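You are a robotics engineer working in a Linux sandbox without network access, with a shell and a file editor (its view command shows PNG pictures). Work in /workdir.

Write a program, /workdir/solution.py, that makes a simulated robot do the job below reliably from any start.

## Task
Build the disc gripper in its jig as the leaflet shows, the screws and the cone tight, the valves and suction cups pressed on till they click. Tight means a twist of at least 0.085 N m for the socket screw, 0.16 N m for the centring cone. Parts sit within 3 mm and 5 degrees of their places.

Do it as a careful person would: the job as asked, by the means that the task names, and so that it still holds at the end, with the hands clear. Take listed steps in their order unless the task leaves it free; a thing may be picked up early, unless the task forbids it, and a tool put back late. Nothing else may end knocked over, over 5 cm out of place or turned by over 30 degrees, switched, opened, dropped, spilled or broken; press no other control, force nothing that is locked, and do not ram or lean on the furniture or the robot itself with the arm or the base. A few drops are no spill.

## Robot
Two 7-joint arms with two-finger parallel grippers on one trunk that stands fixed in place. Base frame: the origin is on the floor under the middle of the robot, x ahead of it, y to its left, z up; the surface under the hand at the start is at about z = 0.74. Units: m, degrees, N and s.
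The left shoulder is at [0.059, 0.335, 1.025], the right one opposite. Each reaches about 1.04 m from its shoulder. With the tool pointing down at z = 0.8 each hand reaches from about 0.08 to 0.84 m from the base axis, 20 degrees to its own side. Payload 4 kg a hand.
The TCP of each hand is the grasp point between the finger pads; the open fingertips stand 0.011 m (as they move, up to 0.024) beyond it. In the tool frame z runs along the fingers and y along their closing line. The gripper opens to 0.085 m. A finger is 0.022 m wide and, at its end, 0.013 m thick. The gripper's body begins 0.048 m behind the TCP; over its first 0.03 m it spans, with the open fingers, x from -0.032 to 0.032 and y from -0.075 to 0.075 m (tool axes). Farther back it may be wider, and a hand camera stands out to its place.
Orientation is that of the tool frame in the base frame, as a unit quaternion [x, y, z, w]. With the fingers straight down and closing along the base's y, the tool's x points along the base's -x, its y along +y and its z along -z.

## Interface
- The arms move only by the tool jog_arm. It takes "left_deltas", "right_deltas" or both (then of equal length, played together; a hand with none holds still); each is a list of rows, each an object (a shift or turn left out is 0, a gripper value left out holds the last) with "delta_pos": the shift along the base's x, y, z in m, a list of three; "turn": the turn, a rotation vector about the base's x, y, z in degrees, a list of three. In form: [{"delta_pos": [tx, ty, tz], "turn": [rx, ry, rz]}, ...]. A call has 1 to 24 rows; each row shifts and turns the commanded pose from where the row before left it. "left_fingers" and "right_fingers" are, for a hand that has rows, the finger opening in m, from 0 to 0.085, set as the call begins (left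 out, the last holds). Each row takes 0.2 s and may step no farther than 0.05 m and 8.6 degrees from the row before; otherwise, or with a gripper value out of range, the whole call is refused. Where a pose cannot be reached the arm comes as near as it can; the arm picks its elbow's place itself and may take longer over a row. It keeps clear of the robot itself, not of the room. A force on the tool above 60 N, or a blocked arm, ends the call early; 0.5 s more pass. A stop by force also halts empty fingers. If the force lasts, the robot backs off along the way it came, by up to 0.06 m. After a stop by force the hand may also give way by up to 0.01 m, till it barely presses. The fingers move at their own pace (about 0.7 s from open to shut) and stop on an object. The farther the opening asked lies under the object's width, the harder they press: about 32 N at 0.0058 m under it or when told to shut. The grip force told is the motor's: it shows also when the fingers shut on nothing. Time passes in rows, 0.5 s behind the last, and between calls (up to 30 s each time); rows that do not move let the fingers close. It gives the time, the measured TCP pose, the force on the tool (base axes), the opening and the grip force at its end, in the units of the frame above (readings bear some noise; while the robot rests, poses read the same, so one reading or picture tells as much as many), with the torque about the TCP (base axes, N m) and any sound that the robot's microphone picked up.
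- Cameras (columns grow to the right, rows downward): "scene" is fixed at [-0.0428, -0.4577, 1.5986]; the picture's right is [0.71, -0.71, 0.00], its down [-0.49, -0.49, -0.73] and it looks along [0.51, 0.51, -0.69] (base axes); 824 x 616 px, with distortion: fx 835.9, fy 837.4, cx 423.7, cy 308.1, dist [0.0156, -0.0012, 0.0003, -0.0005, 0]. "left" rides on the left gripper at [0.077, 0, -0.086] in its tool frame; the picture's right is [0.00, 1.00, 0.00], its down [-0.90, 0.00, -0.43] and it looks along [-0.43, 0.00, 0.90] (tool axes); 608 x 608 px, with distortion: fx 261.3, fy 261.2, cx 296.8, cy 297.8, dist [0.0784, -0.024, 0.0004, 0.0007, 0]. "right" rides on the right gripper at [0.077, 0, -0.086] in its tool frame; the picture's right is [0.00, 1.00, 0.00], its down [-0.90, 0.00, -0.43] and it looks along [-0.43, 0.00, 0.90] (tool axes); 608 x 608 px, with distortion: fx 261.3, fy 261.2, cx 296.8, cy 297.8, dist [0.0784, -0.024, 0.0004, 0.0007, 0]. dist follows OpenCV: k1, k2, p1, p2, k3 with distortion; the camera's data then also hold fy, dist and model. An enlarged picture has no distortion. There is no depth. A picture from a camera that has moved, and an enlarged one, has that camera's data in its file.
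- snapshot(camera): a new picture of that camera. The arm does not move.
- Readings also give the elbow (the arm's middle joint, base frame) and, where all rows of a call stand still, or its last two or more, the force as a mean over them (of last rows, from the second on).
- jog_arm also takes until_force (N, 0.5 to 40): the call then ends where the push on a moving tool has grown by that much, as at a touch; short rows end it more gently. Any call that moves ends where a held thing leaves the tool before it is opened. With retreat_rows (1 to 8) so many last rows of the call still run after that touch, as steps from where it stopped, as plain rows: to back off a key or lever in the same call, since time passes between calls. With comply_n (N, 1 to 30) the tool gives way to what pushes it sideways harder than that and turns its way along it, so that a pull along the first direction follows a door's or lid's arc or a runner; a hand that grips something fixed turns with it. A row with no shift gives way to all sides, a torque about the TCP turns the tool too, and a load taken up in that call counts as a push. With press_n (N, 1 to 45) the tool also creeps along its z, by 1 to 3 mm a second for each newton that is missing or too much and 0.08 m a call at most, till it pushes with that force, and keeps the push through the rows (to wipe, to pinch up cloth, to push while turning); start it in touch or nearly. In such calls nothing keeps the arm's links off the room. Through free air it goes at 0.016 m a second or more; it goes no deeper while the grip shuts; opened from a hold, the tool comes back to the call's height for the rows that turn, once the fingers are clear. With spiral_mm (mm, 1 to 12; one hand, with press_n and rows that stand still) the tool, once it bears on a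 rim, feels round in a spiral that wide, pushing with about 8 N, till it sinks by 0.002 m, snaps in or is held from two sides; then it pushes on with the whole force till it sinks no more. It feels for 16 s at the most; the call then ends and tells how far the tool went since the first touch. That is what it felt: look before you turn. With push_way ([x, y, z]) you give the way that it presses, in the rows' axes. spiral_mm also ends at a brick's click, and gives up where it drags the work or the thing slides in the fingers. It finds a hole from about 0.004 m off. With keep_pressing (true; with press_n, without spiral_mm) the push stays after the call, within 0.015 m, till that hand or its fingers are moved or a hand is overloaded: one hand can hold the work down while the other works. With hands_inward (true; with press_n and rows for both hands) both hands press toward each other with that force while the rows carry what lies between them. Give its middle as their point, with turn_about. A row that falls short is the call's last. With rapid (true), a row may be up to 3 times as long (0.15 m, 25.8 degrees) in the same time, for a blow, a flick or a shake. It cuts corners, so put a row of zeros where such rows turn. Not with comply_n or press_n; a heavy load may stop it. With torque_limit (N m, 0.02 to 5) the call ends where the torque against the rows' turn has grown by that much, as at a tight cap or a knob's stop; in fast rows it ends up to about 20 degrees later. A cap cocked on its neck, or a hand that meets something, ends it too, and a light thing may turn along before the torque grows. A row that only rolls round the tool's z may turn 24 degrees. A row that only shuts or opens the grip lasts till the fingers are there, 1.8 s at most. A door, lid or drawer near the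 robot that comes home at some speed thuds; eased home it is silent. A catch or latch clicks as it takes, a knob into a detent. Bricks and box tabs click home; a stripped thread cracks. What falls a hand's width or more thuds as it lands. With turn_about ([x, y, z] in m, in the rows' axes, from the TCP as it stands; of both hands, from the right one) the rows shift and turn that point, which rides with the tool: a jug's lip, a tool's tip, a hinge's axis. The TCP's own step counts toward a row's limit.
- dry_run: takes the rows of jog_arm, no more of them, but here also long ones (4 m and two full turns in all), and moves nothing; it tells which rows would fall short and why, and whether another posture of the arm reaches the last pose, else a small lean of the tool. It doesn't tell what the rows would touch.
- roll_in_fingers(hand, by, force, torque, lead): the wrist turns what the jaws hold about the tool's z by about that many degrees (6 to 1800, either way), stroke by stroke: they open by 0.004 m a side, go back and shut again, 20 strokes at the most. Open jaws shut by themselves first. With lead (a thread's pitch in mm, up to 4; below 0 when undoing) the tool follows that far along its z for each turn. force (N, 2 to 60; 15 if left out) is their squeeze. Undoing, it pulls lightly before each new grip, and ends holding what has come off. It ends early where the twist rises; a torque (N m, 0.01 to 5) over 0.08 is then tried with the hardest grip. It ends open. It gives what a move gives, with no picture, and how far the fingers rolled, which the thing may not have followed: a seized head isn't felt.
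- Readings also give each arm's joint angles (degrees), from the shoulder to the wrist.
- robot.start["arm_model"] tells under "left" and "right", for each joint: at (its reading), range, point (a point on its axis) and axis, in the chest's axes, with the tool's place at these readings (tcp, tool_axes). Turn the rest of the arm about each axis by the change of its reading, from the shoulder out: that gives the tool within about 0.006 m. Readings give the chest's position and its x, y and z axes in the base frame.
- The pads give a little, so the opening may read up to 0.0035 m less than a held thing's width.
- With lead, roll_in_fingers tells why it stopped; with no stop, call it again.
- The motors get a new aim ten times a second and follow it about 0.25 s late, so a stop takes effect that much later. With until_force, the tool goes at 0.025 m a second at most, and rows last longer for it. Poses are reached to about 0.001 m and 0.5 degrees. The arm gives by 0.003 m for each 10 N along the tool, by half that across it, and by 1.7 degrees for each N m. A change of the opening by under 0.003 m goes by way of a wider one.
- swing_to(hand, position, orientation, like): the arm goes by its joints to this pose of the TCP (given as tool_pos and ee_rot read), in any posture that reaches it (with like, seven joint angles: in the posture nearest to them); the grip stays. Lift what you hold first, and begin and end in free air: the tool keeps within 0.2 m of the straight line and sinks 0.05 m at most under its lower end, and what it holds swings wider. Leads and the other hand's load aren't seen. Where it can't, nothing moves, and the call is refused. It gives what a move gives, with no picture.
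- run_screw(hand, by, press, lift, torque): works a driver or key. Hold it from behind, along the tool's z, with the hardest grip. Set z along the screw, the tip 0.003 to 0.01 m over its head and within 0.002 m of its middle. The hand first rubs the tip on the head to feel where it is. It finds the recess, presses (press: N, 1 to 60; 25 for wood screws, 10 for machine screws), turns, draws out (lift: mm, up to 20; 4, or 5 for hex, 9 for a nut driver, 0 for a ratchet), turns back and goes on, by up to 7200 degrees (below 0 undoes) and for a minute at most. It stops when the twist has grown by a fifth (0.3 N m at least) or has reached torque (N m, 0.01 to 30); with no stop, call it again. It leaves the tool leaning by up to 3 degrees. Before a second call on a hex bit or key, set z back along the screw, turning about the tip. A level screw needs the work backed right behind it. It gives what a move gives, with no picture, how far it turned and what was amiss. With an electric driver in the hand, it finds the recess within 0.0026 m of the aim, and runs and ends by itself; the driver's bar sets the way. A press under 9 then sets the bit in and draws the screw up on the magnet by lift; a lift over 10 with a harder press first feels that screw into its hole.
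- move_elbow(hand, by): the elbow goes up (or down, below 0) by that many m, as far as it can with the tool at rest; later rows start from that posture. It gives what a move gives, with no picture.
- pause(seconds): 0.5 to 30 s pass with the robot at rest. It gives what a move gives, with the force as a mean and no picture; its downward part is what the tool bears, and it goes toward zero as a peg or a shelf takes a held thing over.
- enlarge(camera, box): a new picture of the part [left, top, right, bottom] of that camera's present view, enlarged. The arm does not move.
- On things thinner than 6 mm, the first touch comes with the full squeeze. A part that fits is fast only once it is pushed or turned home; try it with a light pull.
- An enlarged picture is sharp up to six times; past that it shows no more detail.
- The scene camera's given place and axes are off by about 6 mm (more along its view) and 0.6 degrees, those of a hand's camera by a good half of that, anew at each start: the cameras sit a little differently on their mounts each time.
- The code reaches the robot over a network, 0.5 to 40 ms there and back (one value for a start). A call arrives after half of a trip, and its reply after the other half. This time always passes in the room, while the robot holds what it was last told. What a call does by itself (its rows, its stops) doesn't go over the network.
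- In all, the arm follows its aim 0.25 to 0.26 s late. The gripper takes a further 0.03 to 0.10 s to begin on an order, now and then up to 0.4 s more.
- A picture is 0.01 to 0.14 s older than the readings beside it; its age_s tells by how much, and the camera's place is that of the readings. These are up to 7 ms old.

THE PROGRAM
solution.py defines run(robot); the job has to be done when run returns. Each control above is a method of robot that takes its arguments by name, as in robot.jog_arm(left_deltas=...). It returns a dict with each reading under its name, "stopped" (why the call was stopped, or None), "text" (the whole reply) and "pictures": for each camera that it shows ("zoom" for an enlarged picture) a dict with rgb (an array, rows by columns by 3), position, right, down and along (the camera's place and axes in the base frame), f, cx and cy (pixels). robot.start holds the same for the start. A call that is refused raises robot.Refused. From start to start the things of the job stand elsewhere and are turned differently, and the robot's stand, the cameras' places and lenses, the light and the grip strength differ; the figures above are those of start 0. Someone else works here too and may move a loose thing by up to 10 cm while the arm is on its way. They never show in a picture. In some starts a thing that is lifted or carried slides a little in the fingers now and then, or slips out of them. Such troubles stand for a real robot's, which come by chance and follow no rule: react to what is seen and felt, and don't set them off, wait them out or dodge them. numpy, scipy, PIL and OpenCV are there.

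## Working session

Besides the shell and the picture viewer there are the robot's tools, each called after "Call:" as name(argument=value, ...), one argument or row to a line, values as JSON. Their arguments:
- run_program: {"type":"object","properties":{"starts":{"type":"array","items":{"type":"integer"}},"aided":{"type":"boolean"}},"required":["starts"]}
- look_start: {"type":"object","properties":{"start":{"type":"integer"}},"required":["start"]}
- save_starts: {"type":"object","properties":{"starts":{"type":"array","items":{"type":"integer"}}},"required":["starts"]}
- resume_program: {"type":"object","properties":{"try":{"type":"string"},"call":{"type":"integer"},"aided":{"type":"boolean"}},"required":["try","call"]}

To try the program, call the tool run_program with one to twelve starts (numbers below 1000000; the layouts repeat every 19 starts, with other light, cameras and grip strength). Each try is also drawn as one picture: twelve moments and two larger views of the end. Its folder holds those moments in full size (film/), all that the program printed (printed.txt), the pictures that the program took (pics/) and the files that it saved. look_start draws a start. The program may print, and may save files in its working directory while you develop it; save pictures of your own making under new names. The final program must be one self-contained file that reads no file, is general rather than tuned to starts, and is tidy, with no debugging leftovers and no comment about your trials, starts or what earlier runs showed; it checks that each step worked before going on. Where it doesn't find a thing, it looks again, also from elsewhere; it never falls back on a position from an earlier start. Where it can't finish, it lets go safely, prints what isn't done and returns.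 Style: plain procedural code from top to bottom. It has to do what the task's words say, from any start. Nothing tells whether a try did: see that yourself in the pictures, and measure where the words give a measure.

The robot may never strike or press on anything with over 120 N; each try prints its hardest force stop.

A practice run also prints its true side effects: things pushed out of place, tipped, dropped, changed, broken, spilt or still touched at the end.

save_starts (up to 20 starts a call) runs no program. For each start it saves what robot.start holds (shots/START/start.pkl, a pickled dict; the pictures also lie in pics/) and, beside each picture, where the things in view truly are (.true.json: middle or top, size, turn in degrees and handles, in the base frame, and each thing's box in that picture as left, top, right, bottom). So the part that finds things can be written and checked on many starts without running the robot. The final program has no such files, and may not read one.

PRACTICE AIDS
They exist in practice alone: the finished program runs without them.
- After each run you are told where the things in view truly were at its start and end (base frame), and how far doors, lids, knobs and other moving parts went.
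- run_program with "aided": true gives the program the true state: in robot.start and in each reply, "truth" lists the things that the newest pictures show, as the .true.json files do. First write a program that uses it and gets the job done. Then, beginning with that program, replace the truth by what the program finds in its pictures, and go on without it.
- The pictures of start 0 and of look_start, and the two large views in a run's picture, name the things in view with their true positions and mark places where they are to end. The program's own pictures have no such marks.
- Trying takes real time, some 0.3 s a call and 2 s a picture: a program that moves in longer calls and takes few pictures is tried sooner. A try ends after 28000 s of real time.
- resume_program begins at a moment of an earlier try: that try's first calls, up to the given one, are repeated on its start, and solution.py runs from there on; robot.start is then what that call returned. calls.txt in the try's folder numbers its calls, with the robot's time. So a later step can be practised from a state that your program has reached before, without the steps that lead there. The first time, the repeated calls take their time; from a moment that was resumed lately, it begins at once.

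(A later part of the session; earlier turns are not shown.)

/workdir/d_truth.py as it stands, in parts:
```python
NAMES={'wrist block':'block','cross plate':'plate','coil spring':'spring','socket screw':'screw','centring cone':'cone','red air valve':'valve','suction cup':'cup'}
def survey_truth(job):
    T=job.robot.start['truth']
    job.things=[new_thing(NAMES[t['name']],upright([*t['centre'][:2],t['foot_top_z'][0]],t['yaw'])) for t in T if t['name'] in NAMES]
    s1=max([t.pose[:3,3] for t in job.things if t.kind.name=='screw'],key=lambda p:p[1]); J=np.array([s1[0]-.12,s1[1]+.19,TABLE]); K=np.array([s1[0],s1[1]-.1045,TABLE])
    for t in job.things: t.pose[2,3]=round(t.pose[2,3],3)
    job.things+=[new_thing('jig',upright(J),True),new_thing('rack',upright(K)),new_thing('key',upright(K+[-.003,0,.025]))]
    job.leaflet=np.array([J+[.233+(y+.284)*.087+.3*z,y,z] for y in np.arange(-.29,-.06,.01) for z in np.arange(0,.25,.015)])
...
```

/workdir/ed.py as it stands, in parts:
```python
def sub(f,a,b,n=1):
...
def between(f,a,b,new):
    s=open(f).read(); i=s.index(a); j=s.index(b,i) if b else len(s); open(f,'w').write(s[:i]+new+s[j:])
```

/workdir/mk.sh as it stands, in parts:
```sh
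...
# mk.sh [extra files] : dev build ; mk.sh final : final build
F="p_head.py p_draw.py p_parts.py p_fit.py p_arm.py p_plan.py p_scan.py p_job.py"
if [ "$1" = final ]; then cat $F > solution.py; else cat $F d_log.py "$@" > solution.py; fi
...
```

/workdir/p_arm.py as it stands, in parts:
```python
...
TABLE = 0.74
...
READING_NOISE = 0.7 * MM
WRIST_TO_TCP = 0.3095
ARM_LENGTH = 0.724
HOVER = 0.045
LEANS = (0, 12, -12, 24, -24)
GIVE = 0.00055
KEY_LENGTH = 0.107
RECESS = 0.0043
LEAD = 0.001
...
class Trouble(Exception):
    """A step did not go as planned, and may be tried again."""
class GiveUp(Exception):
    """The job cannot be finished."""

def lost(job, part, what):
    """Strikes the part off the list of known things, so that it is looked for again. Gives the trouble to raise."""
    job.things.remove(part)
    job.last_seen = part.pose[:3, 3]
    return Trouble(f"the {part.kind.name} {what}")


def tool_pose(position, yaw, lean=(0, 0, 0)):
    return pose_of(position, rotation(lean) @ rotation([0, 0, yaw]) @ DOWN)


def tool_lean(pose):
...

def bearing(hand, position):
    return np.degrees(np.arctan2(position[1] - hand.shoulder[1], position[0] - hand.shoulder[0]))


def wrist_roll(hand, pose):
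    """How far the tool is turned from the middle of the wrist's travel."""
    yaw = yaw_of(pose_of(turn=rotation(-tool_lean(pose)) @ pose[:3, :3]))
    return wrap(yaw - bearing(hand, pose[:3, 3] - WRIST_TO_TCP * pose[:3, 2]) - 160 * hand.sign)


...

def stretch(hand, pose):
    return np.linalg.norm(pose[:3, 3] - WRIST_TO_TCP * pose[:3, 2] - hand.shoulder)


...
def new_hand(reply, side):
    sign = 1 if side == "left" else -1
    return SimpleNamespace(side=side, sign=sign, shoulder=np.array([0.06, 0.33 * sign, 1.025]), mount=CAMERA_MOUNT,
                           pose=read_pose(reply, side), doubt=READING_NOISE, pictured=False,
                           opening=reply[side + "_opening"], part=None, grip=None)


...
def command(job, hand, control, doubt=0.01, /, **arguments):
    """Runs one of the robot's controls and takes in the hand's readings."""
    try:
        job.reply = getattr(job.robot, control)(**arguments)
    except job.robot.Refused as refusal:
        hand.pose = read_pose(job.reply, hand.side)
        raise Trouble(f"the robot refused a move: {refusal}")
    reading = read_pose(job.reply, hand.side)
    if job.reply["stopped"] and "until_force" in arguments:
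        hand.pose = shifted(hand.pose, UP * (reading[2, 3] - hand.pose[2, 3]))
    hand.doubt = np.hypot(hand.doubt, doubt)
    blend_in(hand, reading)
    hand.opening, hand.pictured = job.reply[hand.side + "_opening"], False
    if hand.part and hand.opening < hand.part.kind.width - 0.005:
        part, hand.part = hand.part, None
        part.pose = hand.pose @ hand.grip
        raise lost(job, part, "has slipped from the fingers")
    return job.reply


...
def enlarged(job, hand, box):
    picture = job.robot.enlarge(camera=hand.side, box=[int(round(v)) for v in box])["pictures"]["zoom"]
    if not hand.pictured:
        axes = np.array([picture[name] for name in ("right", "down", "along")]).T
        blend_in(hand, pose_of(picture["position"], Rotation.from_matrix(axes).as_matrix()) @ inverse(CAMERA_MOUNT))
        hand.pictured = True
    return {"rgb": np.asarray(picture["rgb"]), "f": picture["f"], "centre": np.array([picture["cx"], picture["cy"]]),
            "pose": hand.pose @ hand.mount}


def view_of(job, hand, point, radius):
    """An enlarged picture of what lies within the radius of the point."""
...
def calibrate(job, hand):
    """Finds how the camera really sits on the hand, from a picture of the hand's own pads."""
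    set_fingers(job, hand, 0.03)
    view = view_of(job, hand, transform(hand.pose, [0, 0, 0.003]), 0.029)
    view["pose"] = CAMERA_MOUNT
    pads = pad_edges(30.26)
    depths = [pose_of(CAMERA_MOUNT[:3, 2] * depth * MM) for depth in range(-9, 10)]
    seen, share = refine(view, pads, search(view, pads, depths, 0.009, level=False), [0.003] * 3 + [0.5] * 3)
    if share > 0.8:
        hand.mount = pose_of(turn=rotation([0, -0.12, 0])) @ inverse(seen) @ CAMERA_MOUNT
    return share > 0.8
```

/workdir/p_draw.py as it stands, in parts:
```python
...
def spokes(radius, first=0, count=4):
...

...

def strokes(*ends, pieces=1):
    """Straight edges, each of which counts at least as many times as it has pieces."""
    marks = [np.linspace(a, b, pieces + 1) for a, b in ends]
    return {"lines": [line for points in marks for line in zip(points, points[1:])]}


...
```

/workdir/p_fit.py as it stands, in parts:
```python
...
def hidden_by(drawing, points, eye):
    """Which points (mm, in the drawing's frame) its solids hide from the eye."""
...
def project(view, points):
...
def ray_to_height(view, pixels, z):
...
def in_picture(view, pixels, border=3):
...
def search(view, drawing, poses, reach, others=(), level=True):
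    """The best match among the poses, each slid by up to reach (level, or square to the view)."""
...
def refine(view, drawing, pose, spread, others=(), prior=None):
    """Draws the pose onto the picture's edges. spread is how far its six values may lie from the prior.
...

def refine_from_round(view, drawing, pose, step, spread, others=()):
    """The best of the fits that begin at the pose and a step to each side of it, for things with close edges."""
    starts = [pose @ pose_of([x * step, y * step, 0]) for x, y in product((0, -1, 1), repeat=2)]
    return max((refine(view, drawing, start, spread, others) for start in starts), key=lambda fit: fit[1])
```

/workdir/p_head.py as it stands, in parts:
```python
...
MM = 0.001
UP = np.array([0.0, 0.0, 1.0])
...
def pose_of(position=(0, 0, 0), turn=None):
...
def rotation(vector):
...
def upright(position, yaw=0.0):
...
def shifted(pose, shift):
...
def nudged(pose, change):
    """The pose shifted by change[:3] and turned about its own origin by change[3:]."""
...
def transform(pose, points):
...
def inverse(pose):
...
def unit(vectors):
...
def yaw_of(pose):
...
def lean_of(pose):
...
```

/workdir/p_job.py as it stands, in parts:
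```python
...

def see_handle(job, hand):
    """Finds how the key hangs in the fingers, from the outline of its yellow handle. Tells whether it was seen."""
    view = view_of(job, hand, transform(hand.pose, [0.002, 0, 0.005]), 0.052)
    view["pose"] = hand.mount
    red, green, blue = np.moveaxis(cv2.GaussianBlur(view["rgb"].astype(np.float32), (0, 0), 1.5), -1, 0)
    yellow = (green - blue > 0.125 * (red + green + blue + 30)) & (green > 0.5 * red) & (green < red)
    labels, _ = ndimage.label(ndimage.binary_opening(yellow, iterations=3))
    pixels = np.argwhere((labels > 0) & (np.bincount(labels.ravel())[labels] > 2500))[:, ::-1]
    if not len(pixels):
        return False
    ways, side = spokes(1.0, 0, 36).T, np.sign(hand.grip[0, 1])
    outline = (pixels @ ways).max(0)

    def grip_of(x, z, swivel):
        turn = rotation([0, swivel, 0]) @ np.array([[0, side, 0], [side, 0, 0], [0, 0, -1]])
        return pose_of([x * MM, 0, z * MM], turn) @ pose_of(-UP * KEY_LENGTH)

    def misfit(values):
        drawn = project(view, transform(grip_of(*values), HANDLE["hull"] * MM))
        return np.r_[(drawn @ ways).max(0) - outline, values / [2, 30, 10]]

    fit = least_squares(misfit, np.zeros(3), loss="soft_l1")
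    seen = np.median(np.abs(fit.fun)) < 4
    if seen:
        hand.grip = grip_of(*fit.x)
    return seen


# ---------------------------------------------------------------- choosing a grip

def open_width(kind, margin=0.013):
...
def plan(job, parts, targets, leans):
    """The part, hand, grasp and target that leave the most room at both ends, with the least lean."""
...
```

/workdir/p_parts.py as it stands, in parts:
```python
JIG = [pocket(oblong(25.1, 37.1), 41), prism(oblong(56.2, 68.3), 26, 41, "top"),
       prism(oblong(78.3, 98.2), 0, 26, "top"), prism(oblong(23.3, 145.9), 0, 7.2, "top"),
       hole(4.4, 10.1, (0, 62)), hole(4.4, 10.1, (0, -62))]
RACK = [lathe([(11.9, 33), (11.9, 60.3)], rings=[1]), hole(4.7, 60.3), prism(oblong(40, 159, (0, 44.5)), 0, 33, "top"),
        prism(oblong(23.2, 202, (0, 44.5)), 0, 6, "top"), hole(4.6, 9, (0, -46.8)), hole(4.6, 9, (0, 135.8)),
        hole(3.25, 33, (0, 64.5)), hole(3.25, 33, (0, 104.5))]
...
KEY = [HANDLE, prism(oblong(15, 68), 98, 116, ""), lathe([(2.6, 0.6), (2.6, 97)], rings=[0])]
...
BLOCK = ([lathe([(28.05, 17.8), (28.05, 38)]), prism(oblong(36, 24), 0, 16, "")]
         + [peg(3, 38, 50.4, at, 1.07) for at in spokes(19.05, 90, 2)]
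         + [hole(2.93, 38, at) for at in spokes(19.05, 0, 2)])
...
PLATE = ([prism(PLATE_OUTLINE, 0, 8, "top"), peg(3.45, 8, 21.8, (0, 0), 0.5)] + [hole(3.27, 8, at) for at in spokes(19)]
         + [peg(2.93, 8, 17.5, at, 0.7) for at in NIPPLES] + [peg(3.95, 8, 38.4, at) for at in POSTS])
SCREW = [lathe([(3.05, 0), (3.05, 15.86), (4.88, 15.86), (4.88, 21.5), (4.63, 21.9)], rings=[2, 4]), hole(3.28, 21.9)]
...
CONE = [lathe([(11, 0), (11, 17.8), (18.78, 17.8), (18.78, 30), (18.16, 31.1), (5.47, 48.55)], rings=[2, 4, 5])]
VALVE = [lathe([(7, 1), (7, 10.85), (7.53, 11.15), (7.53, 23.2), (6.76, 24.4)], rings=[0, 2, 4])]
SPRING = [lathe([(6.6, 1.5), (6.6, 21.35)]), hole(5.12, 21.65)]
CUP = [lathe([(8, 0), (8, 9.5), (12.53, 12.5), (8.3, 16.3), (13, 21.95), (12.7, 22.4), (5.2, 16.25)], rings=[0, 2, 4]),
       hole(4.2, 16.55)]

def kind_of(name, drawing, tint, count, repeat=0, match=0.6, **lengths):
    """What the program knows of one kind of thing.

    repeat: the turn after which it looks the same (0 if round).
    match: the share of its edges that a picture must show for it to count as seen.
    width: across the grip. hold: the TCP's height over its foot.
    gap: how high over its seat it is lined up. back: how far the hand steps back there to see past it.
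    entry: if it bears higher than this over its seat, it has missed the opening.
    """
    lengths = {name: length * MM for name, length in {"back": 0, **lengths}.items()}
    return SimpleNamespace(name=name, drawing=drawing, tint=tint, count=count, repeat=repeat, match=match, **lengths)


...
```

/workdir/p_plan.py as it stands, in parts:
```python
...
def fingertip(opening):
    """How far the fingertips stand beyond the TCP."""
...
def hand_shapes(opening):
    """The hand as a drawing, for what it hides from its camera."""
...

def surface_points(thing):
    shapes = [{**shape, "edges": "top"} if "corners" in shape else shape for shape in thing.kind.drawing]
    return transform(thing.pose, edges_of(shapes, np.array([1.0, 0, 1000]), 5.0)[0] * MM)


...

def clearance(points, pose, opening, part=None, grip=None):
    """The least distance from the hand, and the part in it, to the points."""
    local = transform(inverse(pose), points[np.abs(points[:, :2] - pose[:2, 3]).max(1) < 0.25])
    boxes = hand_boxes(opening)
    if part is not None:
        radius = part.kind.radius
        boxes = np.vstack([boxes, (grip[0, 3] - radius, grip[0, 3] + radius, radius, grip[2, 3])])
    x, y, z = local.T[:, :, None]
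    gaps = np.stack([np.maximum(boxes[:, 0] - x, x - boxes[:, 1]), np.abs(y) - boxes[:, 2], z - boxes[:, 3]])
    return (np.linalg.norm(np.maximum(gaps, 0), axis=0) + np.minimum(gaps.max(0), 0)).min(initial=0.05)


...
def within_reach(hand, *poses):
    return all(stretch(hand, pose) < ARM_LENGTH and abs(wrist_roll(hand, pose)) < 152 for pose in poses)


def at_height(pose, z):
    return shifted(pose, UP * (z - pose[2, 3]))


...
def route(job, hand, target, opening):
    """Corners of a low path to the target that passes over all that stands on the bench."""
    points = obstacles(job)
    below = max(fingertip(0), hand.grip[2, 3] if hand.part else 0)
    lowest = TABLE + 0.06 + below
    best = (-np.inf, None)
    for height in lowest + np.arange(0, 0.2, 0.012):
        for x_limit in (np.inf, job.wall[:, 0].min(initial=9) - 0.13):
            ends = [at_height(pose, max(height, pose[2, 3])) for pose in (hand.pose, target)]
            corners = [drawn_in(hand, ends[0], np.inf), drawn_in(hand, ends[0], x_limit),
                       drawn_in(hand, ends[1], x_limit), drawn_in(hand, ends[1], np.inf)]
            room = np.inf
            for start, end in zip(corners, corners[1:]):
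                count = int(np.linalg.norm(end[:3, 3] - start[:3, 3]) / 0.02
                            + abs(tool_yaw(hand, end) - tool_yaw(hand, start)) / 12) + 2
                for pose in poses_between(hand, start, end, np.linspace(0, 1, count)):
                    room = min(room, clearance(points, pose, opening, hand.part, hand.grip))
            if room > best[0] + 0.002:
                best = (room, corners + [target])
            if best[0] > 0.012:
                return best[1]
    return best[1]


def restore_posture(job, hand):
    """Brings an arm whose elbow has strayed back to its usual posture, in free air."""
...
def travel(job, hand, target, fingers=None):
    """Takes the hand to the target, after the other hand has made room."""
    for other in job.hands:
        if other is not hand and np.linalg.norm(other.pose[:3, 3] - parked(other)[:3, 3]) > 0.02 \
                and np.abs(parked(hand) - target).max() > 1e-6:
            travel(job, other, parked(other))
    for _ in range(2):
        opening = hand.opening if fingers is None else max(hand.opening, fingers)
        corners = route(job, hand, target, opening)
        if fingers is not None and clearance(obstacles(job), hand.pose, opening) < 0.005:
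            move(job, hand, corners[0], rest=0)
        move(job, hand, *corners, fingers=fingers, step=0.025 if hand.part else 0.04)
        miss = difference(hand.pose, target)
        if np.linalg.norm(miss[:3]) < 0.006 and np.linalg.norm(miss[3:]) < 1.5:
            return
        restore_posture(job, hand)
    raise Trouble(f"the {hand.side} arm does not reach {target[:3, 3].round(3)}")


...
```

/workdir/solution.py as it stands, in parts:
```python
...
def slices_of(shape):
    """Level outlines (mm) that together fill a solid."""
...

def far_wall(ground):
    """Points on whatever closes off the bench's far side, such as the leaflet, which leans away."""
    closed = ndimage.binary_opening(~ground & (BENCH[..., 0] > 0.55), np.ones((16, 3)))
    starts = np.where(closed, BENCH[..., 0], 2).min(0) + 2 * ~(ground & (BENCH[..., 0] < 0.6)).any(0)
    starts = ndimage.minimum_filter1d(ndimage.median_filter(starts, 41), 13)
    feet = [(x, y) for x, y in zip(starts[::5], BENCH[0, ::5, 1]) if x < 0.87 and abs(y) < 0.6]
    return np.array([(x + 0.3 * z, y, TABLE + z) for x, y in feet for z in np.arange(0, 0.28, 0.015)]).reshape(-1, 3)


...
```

```bash
cd /workdir && cat > /tmp/e.py <<'E'
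from ed import *
# ---- drawings
sub('p_draw.py','''

def strokes(''','''
def strokes(''')
open('p_draw.py','a').write('''def slices_of(drawing, spacing):
    """Level outlines that together fill the drawing's solids."""
    slices = []
    for shape in drawing:
        if "profile" in shape:
            for a, b in zip(shape["profile"], shape["profile"][1:]):
                slices += [np.c_[shape["at"] + spokes(radius, 0, 16), np.full(16, z)]
                           for radius, z in np.linspace(a, b, int(abs(b[1] - a[1]) / spacing) + 2)]
        elif "stencil" in shape:
            outline = np.vstack([np.linspace(a, b, int(np.linalg.norm(b - a) / 5) + 1, endpoint=False)
                                 for a, b in zip(shape["corners"], np.roll(shape["corners"], -1, 0))])
            levels = np.linspace(shape["bottom"], shape["top"], int((shape["top"] - shape["bottom"]) / spacing) + 2)
            slices += [np.c_[outline, np.full(len(outline), z)] for z in levels]
    return slices


''')
between('p_parts.py','def kind_of(',None,'''def kind_of(name, drawing, tint, count, repeat=0, match=0.6, rests=(0,), **lengths):
    """What the program knows of one kind of thing.

    repeat: the turn after which it looks the same (0 if round).
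    match: the share of its edges that a picture must show for it to count as seen.
    rests: the tilts of its axis in which it may come to lie. bare: how much of its foot lacks the tint.
    width: across the grip. band: the stretch of its axis with that width. hold: the TCP's height over its foot.
    gap: how high over its seat it is lined up. back: how far the hand steps back there to see past it.
    entry: if it bears higher than this over its seat, it has missed the opening.
    """
    lengths = {name: np.multiply(length, MM) for name, length in {"back": 0, "bare": 0, **lengths}.items()}
    points = np.unique(np.vstack([np.zeros(3), *slices_of(drawing, 12)]).round(2), axis=0) * MM
    return SimpleNamespace(name=name, drawing=drawing, points=points, tint=tint, count=count, repeat=repeat,
                           match=match, rests=rests, **lengths)


KINDS = {kind.name: kind for kind in [
    kind_of("jig", JIG, "grey", 1, 180, 0.5, radius=75, height=40),
    kind_of("rack", RACK, "grey", 1, 360, 0.5, radius=60, height=60),
    kind_of("key", KEY, "orange", 1, 360, 0.3, (0, 87), radius=36, height=117, bare=97,
            width=16, band=(99, 115), hold=101, gap=55, entry=20),
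    kind_of("block", BLOCK, "blue", 1, 180, 0.6, (0, 60, 90, 156), radius=28, height=50,
            width=56, band=(18, 38), hold=41, gap=24, back=35, entry=8),
    kind_of("plate", PLATE, "grey", 1, 90, 0.5, (0, 10, 20, 30), radius=85, height=38,
            width=68, hold=19.5, gap=20, back=40, entry=6),
    kind_of("screw", SCREW, "grey", 2, 0, 0.35, (0, 83, 180), radius=5, height=22,
            width=10, band=(16, 22), hold=35.5, gap=18, back=50, entry=4.5),
    kind_of("cone", CONE, "grey", 1, 0, 0.5, (0, 66, 90, 126), radius=19, height=48,
            width=37, band=(18, 30), hold=36, gap=22, back=50, entry=9),
    kind_of("valve", VALVE, "red", 4, 0, 0.5, (0, 90, 180), radius=7.5, height=24, bare=11,
            width=14.8, band=(11, 24), hold=29, gap=17, back=55, entry=6),
    kind_of("spring", SPRING, "grey", 4, 0, 0.33, (0, 90), radius=7, height=22,
            width=13.7, band=(3, 21), hold=28, gap=37, back=50, entry=8),
    kind_of("cup", CUP, "orange", 4, 0, 0.5, (0, 70, 88, 180), radius=13, height=22,
            width=25, band=(12, 22), hold=29, gap=18, back=50, entry=6)]}
KEY_HOME = upright([0, 0, 0.025])
IN_RACK = [("key", KEY_HOME), ("screw", upright([0, 0.0645, 0.024])), ("screw", upright([0, 0.1045, 0.024]))]
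''')
sub('p_fit.py','''


def refine_from_round''','''

def refine_from_round''')
open('p_fit.py','a').write('''

def silhouette(view, slices, pose, bare=0):
    """A picture of what the slices cover: 1 where they are tinted and 2 where they are bare."""
    picture = np.zeros(view["rgb"].shape[:2], np.uint8)
    pixels = np.round(project(view, transform(pose, np.vstack(slices) * MM)) * 16).astype(np.int32)
    outlines = np.split(pixels, np.cumsum([len(outline) for outline in slices[:-1]]))
    heights = np.array([outline[0, 2] for outline in slices]) * MM
    for index in np.argsort(-np.abs(heights - transform(inverse(pose), view["pose"][:3, 3])[2])):
        cv2.fillPoly(picture, [outlines[index]], 2 if heights[index] < bare else 1, shift=4)
    return picture


def shrunk(view, size):
    scale = size / len(view["rgb"])
    return {"rgb": cv2.resize(view["rgb"], (size, size), interpolation=cv2.INTER_AREA), "pose": view["pose"],
            "f": view["f"] * scale, "centre": (view["centre"] + 0.5) * scale - 0.5}


def tints_of(rgb, shown=True):
    """Where the picture shows the green mat, and where it shows each other tint."""
    red, green, blue = np.moveaxis(np.log(rgb + 6.0), -1, 0)
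    greenness, warmth = green - (red + blue) / 2, red - blue
    mat = shown & (greenness > 0.09) & (warmth < 0.4)
    if mat.any():
        warmth = warmth - np.median(warmth[mat])
        mat = shown & (greenness > 0.58 * np.median(greenness[mat])) & (np.abs(warmth) < 0.35)
    grey = np.hypot(2 * greenness, warmth - 0.05) < 0.42
    tint = np.select([grey, warmth < 0, greenness < -0.16 * warmth], ["grey", "blue", "red"], "orange")
    return mat, {name: shown & ~mat & (tint == name) for name in ("grey", "blue", "red", "orange")}
''')
# ---- arm
between('p_arm.py','def lost(','def tool_pose','''def lost(job, part, what):
    """Strikes the part off the list of known things, so that it is looked for again. Gives the trouble to raise."""
    job.things.remove(part)
    job.last_seen = part.pose[:3, 3]
    for thing in job.things:
        if is_loose(thing) and np.linalg.norm(thing.pose[:2, 3] - job.last_seen[:2]) < part.kind.radius + 0.08:
            thing.doubtful = True
    return Trouble(f"the {part.kind.name} {what}")


''')
sub('p_arm.py','''doubt=READING_NOISE, pictured=False,
                           opening=reply[side + "_opening"], part=None, grip=None)''','''doubt=READING_NOISE,
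                           opening=reply[side + "_opening"], part=None, grip=None, width=0)''')
sub('p_arm.py','''    hand.opening, hand.pictured = job.reply[hand.side + "_opening"], False
    if hand.part and hand.opening < hand.part.kind.width - 0.005:''','''    hand.opening = job.reply[hand.side + "_opening"]
    job.clicked |= "snap" in job.reply["text"]
    if hand.part and hand.opening < hand.width - 0.005:''')
between('p_arm.py','    if not hand.pictured:','    return {"rgb"','')
sub('p_arm.py','range(-9, 10)]','range(-12, 13)]')
sub('p_arm.py','''def stretch(hand, pose):
    return np.linalg.norm(pose[:3, 3] - WRIST_TO_TCP * pose[:3, 2] - hand.shoulder)
''','''def stretch(hand, pose):
    return np.linalg.norm(wrist_of(pose) - hand.shoulder)
''')
sub('p_arm.py','pose[:3, 3] - WRIST_TO_TCP * pose[:3, 2]','wrist_of(pose)',0)
sub('p_arm.py','def bearing(','''def wrist_of(pose):
    return pose[:3, 3] - WRIST_TO_TCP * pose[:3, 2]


def bearing(''')
sub('p_arm.py','LEANS = (0, 12, -12, 24, -24)\n','LEANS = (0, 12, -12, 24, -24)\nSTEEP_LEANS = (0, 15, -15, 35, -35, 45, 55)\nLEAST_ROOM = 0.0007\n')
# ---- plan
between('p_plan.py','def surface_points','def clearance','''def pad_height(pose, opening):
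    """The height of the pads' lowest corner."""
    return transform(pose, [(x, 0, fingertip(opening)) for x in (-0.011, 0.011)])[:, 2].min()


def obstacles(job, *left_out):
    left_out = [*left_out, *(hand.part for hand in job.hands)]
    return np.vstack([job.wall] + [transform(thing.pose, thing.kind.points) for thing in job.things if thing not in left_out])


def apart_from(points, kind, pose):
    """The points, less those of the pin or the hole that a part in this pose sits on."""
    return points[np.linalg.norm(points[:, :2] - pose[:2, 3], axis=1) > min(kind.radius, 0.03) + 0.001]


def surroundings(job, part):
    """What a hand must keep clear of when it takes the part."""
    points = obstacles(job, part)
    points = points[points[:, 2] > part.level + 0.002]
    return apart_from(points, part.kind, part.pose) if part.level > TABLE else points


''')
sub('p_plan.py','''        radius = part.kind.radius
        boxes = np.vstack([boxes, (grip[0, 3] - radius, grip[0, 3] + radius, radius, grip[2, 3])])
''','''        x, y, z = transform(grip, part.kind.points).T
        boxes = np.vstack([boxes, (x.min(), x.max(), np.abs(y).max(), z.max())])
''')
sub('p_plan.py','''    return all(stretch(hand, pose) < ARM_LENGTH and abs(wrist_roll(hand, pose)) < 152 for pose in poses)''','''    return all(0.27 < stretch(hand, pose) < ARM_LENGTH and abs(wrist_roll(hand, pose)) < 152 and wrist_of(pose)[0] > 0.2
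               for pose in poses)''')
sub('p_plan.py','''    below = max(fingertip(0), hand.grip[2, 3] if hand.part else 0)
    lowest = TABLE + 0.06 + below
''','''    carried = transform(hand.grip, hand.part.kind.points) if hand.part else np.zeros((1, 3))
    lowest = TABLE + 0.06 + max(fingertip(0), *(-(carried @ pose[2, :3]).min() for pose in (hand.pose, target)))
''')
sub('p_plan.py','def at_height(','''def backed_off(pose, distance=HOVER):
    """The pose drawn back from its work: straight up, or along the fingers if they lean far."""
    return shifted(pose, distance * (UP if lean_of(pose) > 150 else -pose[:3, 2]))


def at_height(''')
sub('p_plan.py','''    for _ in range(2):
        opening''','''    if hand.part is None and lean_of(hand.pose) > 150 and job.reply[hand.side + "_joint angles"][5] < 0:
        restore_posture(job, hand)
    for _ in range(2):
        opening''')
E
python3 /tmp/e.py && tail -30 p_draw.py | head -14 && cat > p_scan.py <<'E'


# ---------------------------------------------------------------- seeing a thing from close by

@dataclass(eq=False)
class Thing:
    """level: the height of what it lies on. doubtful: it needs a closer look before a hand takes it."""
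    kind: SimpleNamespace
    pose: np.ndarray
    level: float = TABLE
    mounted: bool = False
    racked: bool = False
    doubtful: bool = False


def named(job, name):
    return [thing for thing in job.things if thing.kind.name == name]


def missing(job):
    return [name for name, kind in KINDS.items() if len(named(job, name)) < kind.count]


def is_loose(thing):
    return not (thing.mounted or thing.racked)


def is_standing(thing):
    return lean_of(thing.pose) < 4


def middle_of(thing):
    return transform(thing.pose, [0, 0, thing.kind.height - min(thing.kind.height / 2, 0.015)])


def resting(kind, place, turn):
    """The pose in which a thing that is turned like this lies over the place and touches its level."""
    middle = turn @ [0, 0, kind.height - min(kind.height / 2, 0.015)]
    return pose_of(place - np.r_[middle[:2], (kind.points @ turn[2]).min()], turn)


def shapes_round(job, thing):
    """What may hide parts of the thing: the fingers and its neighbours."""
    for hand in job.hands:
        if hand.part:
            hand.part.pose = hand.pose @ hand.grip
    near = [(other.kind.drawing, other.pose) for other in job.things if other is not thing
            and np.linalg.norm(other.pose[:2, 3] - thing.pose[:2, 3]) < thing.kind.radius + other.kind.radius + 0.09]
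    return near + [(hand_shapes(hand.opening), hand.pose) for hand in job.hands
                   if np.linalg.norm(hand.pose[:3, 3] - thing.pose[:3, 3]) < 0.22]


def measure(job, hand, thing, strict=False):
    """Looks at a standing thing and corrects its pose. Tells whether it was seen."""
    kind = thing.kind
    view = view_of(job, hand, middle_of(thing), np.hypot(kind.radius, min(kind.height, 0.05) / 3) + 0.009)
    others = shapes_round(job, thing)
    turns = range(-4, 5, 2) if kind.repeat else [0]
    guesses = [nudged(thing.pose, np.array([0, 0, z, 0, 0, yaw])) for yaw in turns for z in (-1.2 * MM, 1.2 * MM)]
    pose = search(view, kind.drawing, guesses, 0.006, others)
    pose, share = refine(view, kind.drawing, pose, [0.002, 0.002, 0.002, 0.2, 0.2, 2 if kind.repeat else 0.01], others)
    if kind.radius < 0.015 or kind.name in ("key", "jig"):
        sight = middle_of(thing) - view["pose"][:3, 3]
        pose = shifted(pose, sight * (thing.pose[2, 3] - pose[2, 3]) / sight[2])
    seen = share >= kind.match + 0.2 * strict
    if seen:
        thing.pose = pose
    return seen


def turns_at_rest(kind):
    """The ways in which a thing may be turned when it has fallen."""
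    spins = np.arange(0, kind.repeat % 360 or 1, max(6, 0.35 / kind.radius))
    return [rotation([0, 0, heading]) @ rotation([0, tilt, 0]) @ rotation([0, 0, spin - heading * (tilt < 45)])
            for tilt in kind.rests if tilt or kind.name != "key"
            for heading in range(0, 360, 360 if tilt % 180 == 0 else 45 if tilt < 45 else 15 if kind.repeat else 10)
            for spin in spins]


def evidence_for(job, view, thing):
    """How each pixel speaks for or against the thing's tinted portion, and its bare one, being there."""
    mat, tints = tints_of(view["rgb"])
    own = ndimage.binary_closing(tints[thing.kind.tint], np.ones((3, 3)))
    known, alike = np.zeros((2, *own.shape), bool)
    for drawing, pose in shapes_round(job, thing):
        covered = ndimage.binary_dilation(silhouette(view, slices_of(drawing, 2), pose))
        known |= covered
        if thing.kind.tint == "grey" or any(drawing is kind.drawing for kind in KINDS.values() if kind.tint == thing.kind.tint):
            alike |= covered
    return (np.select([own & ~alike, mat & ~own], [1, -1], 0).astype(np.float32),
            np.select([mat | own, ~known], [-1, 1], 0).astype(np.float32))


def fit_anyhow(job, view, thing, levels):
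    """Fits a thing that may lie in any way, on one of the levels, to the picture's colours and edges.

    Gives the thing as it seems to lie and the area (mm2) that speaks for it, which is 0 if the fit is poor.
    """
    kind, sight = thing.kind, project(view, middle_of(thing))
    per_mm = min(1.0, 0.03 / kind.radius)
    small = shrunk(view, int(len(view["rgb"]) * per_mm * np.linalg.norm(middle_of(thing) - view["pose"][:3, 3]) / view["f"] / MM))
    evidence, slices, others = evidence_for(job, small, thing), slices_of(kind.drawing, 1 / per_mm), shapes_round(job, thing)
    span = int((0.012 + kind.radius / 4) / MM * per_mm)
    padded = [np.pad(layer, span) for layer in evidence]
    guesses = []
    for level, turn in product(levels, turns_at_rest(kind)):
        height = middle_of(Thing(kind, resting(kind, UP * level, turn)))[2]
        middle = ray_to_height(view, sight, height)
        pose = resting(kind, np.r_[middle[:2], level], turn)
        drawn = silhouette(small, slices, pose, kind.bare)
        votes = sum(cv2.matchTemplate(layer, np.float32(drawn == value), cv2.TM_CCORR)
                    for value, layer in zip((1, 2) if kind.bare else (1,), padded))
        slide = np.array(np.unravel_index(votes.argmax(), votes.shape))[::-1] - span
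        guesses.append((votes.max(), level, shifted(pose, ray_to_height(small, project(small, middle) + slide, height) - middle)))
    fits = []
    spread = [0.003, 0.003, 0.12 * kind.radius, 4, 4, 5]
    for _, level, pose in sorted(guesses, key=lambda guess: -guess[0])[:16]:
        for picture in (small, small, view) if per_mm < 1 else (view,):
            pose, share = refine(picture, kind.drawing, pose, spread, others)
        drawn = silhouette(small, slices, pose, kind.bare)
        area = (evidence[0][drawn == 1].sum() + evidence[1][drawn == 2].sum()) / per_mm ** 2
        good = share > 0.7 * kind.match and area > 0.3 * np.count_nonzero(drawn) / per_mm ** 2
        fits.append((Thing(kind, pose, level, doubtful=True), max(area, 0) * (1 + share) * good))
    found, area = max(fits, key=lambda fit: fit[1])
    if lean_of(found.pose) < (8 if kind.radius < 0.02 else 2.5):
        found.pose = upright(found.pose[:3, 3], yaw_of(found.pose))
    return found, area


def size_in_view(kind):
    return max(kind.radius * 1.3, kind.height - 0.01) + 0.016


def look_over(job, hand, part):
    """Looks from close by how a part lies."""
    found, area = fit_anyhow(job, view_of(job, hand, middle_of(part), size_in_view(part.kind)), part, [part.level])
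    if not area:
        raise lost(job, part, "is not where it was")
    part.pose, part.doubtful = found.pose, False


def measure_grip(job, hand):
    """Looks at the part in the hand and corrects how it sits there. Tells whether it still sits well.

    The picture tells little of a small part's distance, so such a part is taken to have slid along its own axis.
    """
    kind, before = hand.part.kind, hand.grip
    view = view_of(job, hand, transform(hand.pose @ hand.grip, [0, 0, kind.height / 2 - 0.002]),
                   np.hypot(kind.radius, kind.height / 3) + 0.01)
    view["pose"] = hand.mount
    others = [(hand_shapes(hand.opening - MM), np.eye(4))]
    guesses = [hand.grip @ pose_of(-UP * slide * MM) for slide in range(-2, 18, 2)]
    grip = search(view, kind.drawing, guesses, 0.003, others, level=False)
    grip, share = refine_from_round(view, kind.drawing, grip, 0.0006,
                                    [0.002, 0.002, 0.002, 1, 2, 3 if kind.repeat else 0.01], others)
    if kind.radius < 0.015:
        middle = transform(grip, [0, 0, kind.height / 2])
        sight, across = middle - hand.mount[:3, 3], np.cross(hand.grip[:3, 2], [0, 1, 0])
        grip = shifted(grip, sight * ((transform(hand.grip, [0, 0, kind.height / 2]) - middle) @ across) / (sight @ across))
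    if share >= kind.match:
        hand.grip = grip
    return share >= kind.match and np.linalg.norm(grip[:3, 3] - before[:3, 3]) < 0.006


SEE_HANDLE

# ---------------------------------------------------------------- finding the things on the bench

CELL = 2.5 * MM
BENCH = np.stack(np.meshgrid(np.arange(0.2, 1.0, CELL), np.arange(-0.75, 0.75, CELL), [TABLE], indexing="ij"), -1)[:, :, 0]


def grown(cells, margin):
    size = 2 * int(round(margin / CELL)) + 1
    return cv2.dilate(cells.astype(np.uint8), cv2.getStructuringElement(cv2.MORPH_ELLIPSE, (size, size))) > 0


def bench_map(view):
    """The view redrawn with one pixel for each cell of the bench, and the cells that it shows."""
    pixels, eye = project(view, BENCH).astype(np.float32), view["pose"][:3, 3]
    rgb = cv2.remap(cv2.GaussianBlur(view["rgb"], (0, 0), 1.2), pixels[..., 0], pixels[..., 1], cv2.INTER_LINEAR)
    return {"rgb": rgb, "f": (eye[2] - TABLE) / CELL, "centre": (eye - BENCH[0, 0])[1::-1] / CELL,
            "pose": pose_of(eye, [(0, 1, 0), (1, 0, 0), (0, 0, -1)]),
            "shown": in_picture(view, pixels) & (pixels[..., 1] < view["centre"][1] - 0.02 * view["f"])}


def shadow_of(kind, pose, bench):
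    """The cells of the bench that a thing hides from the camera."""
    return silhouette(bench, slices_of(kind.drawing, 2.5), pose) > 0


def blobs_of(cells):
    """The patches that are no smaller than the smallest part."""
    labels, _ = ndimage.label(ndimage.binary_opening(ndimage.binary_fill_holes(cells), np.ones((2, 2))))
    return [labels == label for label in np.flatnonzero(np.bincount(labels.ravel())[1:] >= 8) + 1]


def fit_blob(view, bench, kind, blob):
    """Fits a standing thing of this kind to the patch. Gives the thing and by how much it passes as a match."""
    middle = BENCH[blob].mean(0)
    if not 0.45 < blob.sum() / shadow_of(kind, upright(middle), bench).sum() < 2.2:
        return None, 0
    guesses = []
    for yaw in range(0, kind.repeat or 1, 6):
        if yaw % 12 == 0:
            offset = middle - BENCH[shadow_of(kind, upright(middle, yaw), bench)].mean(0)
        guesses.append(upright(middle + offset, yaw))
    pose = search(view, kind.drawing, guesses, 0.003 + 0.25 * kind.radius)
    pose, share = refine(view, kind.drawing, pose, [0.003, 0.003, 1e-5, 0.01, 0.01, 3 if kind.repeat else 0.01])
    shadow = shadow_of(kind, pose, bench)
    overlap = (shadow & blob).sum() / (shadow | blob).sum()
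    return Thing(kind, pose, mounted=kind.name in ("jig", "rack")), min(share - 0.5 * kind.match, overlap - 0.45)


def levels_behind(job, eye, cells):
    """The heights on which a thing may lie that hides these cells of the bench from the eye."""
    rays = cells[::len(cells) // 9 + 1, None] + np.linspace(0, 0.3, 130)[:, None] * (eye - cells.mean(0))
    hidden = np.zeros(rays.shape[:2], bool)
    for thing in job.things:
        if thing.mounted and thing.kind.radius > 0.02:
            back = inverse(thing.pose)
            hidden |= hidden_by(thing.kind.drawing, transform(back, rays.reshape(-1, 3)) / MM,
                                transform(back, eye) / MM).reshape(hidden.shape)
    hits = np.where(hidden, rays[..., 2], 0).max(1)[hidden.any(1)]
    return [TABLE] + ([np.percentile(hits, 50, method="lower") + 0.001] if len(hits) else [])


def inspect_blob(job, hand, kind, blob):
    """Looks closely whether the patch is a thing of this kind, lying in any way."""
    if not 0.15 < blob.sum() * CELL ** 2 / (2 * kind.radius * max(2 * kind.radius, min(kind.height, 0.05))) < 4:
        return None, 0
    place = BENCH[blob].mean(0)
    view = view_of(job, hand, place, size_in_view(kind))
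    guess = Thing(kind, pose_of(place - middle_of(Thing(kind, np.eye(4)))))
    return fit_anyhow(job, view, guess, levels_behind(job, view["pose"][:3, 3], BENCH[blob]))


def in_rack(rack):
    return [Thing(KINDS[name], rack.pose @ home, TABLE + 0.033, racked=True) for name, home in IN_RACK]


def take_stock(job, hand, closely):
    """Brings the list of things up to date with a view from above. Gives the middles of patches that it cuts."""
    view = enlarged(job, hand, (159, 13, 435, 289))
    bench = bench_map(view)
    mat, tints = tints_of(bench["rgb"], bench["shown"])
    known = {tint: np.zeros_like(mat) for tint in tints}

    def account_for(thing):
        shadow = grown(shadow_of(thing.kind, thing.pose, bench), 0.004)
        for tint in {"grey", thing.kind.tint, *(("red", "orange") if thing.kind.tint in ("red", "orange") else ())}:
            known[tint] |= shadow

    for thing in list(job.things):
        shadow = shadow_of(thing.kind, thing.pose, bench)
        if is_loose(thing) and (shadow & mat).sum() > 0.7 * shadow.sum():
            job.things.remove(thing)
        else:
            account_for(thing)
    rim = grown(~bench["shown"], CELL)
    on_mat = np.zeros(mat.shape, np.uint8)
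    if mat.any():
        cv2.fillConvexPoly(on_mat, cv2.convexHull(np.argwhere(mat)[:, ::-1].astype(np.int32)), 1)
    blobs = [(blob, tint) for tint, cells in tints.items() for blob in blobs_of(cells & ~known[tint])]
    cut = []
    for blob, tint in sorted(blobs, key=lambda pair: -pair[0].sum()):
        blob &= ~known[tint]
        if blob.sum() < 8 or on_mat[blob].mean() < 0.7:
            continue
        if (blob & rim).any():
            cut.append(BENCH[blob].mean(0))
            continue
        kinds = [kind for kind in KINDS.values() if kind.tint == tint and (kind.name in missing(job) or not closely)]
        fits = [inspect_blob(job, hand, kind, blob) if closely and kind.name not in ("jig", "rack")
                else fit_blob(view, bench, kind, blob) for kind in kinds if closely or kind.name not in ("screw", "key")]
        found, margin = max(fits, key=lambda fit: fit[1], default=(None, 0))
        if margin > 0:
            for thing in [found] + (in_rack(found) if found.kind.name == "rack" else []):
                job.things.append(thing)
                account_for(thing)
    job.ground |= mat | (known["grey"] & bench["shown"])
    return cut


def lookout(hand, spot):
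    """The pose from which the hand's camera looks down on the spot, as steeply as its reach allows."""
    outward = unit(np.cross(UP, hand.shoulder - spot))
    for lean in range(0, 40, 2):
        pose = pose_of(spot, rotation(outward * lean)) @ tool_pose([-0.07, 0, 0.355], 180 * hand.sign)
        if stretch(hand, pose) < ARM_LENGTH - 0.03:
            break
    return pose


def scan(job, place, closely):
    spot = np.array([np.clip(place[0], 0.38, 0.78), np.clip(place[1], -0.6, 0.6), TABLE])
    hand = job.hands[0 if spot[1] >= 0 else 1]
    travel(job, hand, lookout(hand, spot))
    return take_stock(job, hand, closely)


def places_on_bench(xs, ys):
    """A grid of places, the left hand's first, in the order of a short path."""
    return [(x, y) for row, y in enumerate(ys) for x in xs[::(-1) ** row]]


def look_round(job, places, closely=True):
    """Scans the places, and then what their views cut, till nothing is missing."""
    cut = []
    for place in places:
        if missing(job) or not closely:
            cut += scan(job, place, closely)
    while cut and missing(job):
        place = cut.pop(0)
        if not job.ground[tuple(np.round((place - BENCH[0, 0])[:2] / CELL).astype(int))]:
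            scan(job, place, closely)
            cut = [other for other in cut if np.linalg.norm(other - place) > 0.06]


def look_in_places(job, guesses):
    """Looks whether a missing thing stands in one of the places that were made for it."""
    for thing in guesses:
        if thing.kind.name in missing(job) and not any(np.linalg.norm(other.pose[:3, 3] - thing.pose[:3, 3]) < 0.01
                                                       for other in named(job, thing.kind.name)):
            choice = plan(job, [thing], [thing.pose], LEANS)
            if choice:
                travel(job, choice.hand, backed_off(choice.grasp), open_width(choice.width))
                if measure(job, choice.hand, thing, strict=True):
                    job.things.append(thing)


def look_again(job):
    """Searches for what is missing, first where it was last seen, then all over the bench from other viewpoints."""
    look_round(job, job.last_seen[:2] + np.vstack([(0, 0), spokes(0.16, 0)]))
    look_in_places(job, job.seats + [thing for rack in named(job, "rack") for thing in in_rack(rack)])
    look_round(job, places_on_bench((0.4, 0.56, 0.76), (0.6, 0.37, 0.12, -0.12, -0.37, -0.6)))
    if missing(job):
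        raise GiveUp("these are not found: " + ", ".join(missing(job)))


FAR_WALL

def survey(job):
    look_round(job, places_on_bench((0.42, 0.7), (0.5, 0.25, 0.0, -0.25, -0.5)), closely=False)
    look_again(job)
    job.wall = far_wall(job.ground)
E
python3 - <<'E'
s=open('/workdir/bak5/p_job.py').read(); a=s[s.index('def see_handle'):s.index('# ---------------------------------------------------------------- choosing')].rstrip()+'\n'
s=open('/workdir/bak5/p_scan.py').read(); b=s[s.index('def far_wall'):s.index('def survey')].rstrip()+'\n'
t=open('/workdir/p_scan.py').read().replace('SEE_HANDLE',a).replace('FAR_WALL',b); open('/workdir/p_scan.py','w').write(t)
E
```

```text
    return lathe([(radius, bottom), (radius, top - chamfer), (radius - chamfer, top)], at, rings=[2])


def strokes(*ends, pieces=1):
    """Straight edges, each of which counts at least as many times as it has pieces."""
    marks = [np.linspace(a, b, pieces + 1) for a, b in ends]
    return {"lines": [line for points in marks for line in zip(points, points[1:])]}


def rounded_box(size, middle, radius):
    """A box with rounded edges, of which only the outline shows."""
    signs = np.array([(x, y, z) for x in (-1, 1) for y in (-1, 1) for z in (-1, 1)])
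    bulges = radius * unit(np.array([(x, y, z) for x in (0, 1) for y in (0, 1) for z in (0, 1)][1:], float))
    return {"hull": (signs[:, None] * (np.array(size) / 2 - radius + bulges)).reshape(-1, 3) + middle}
```

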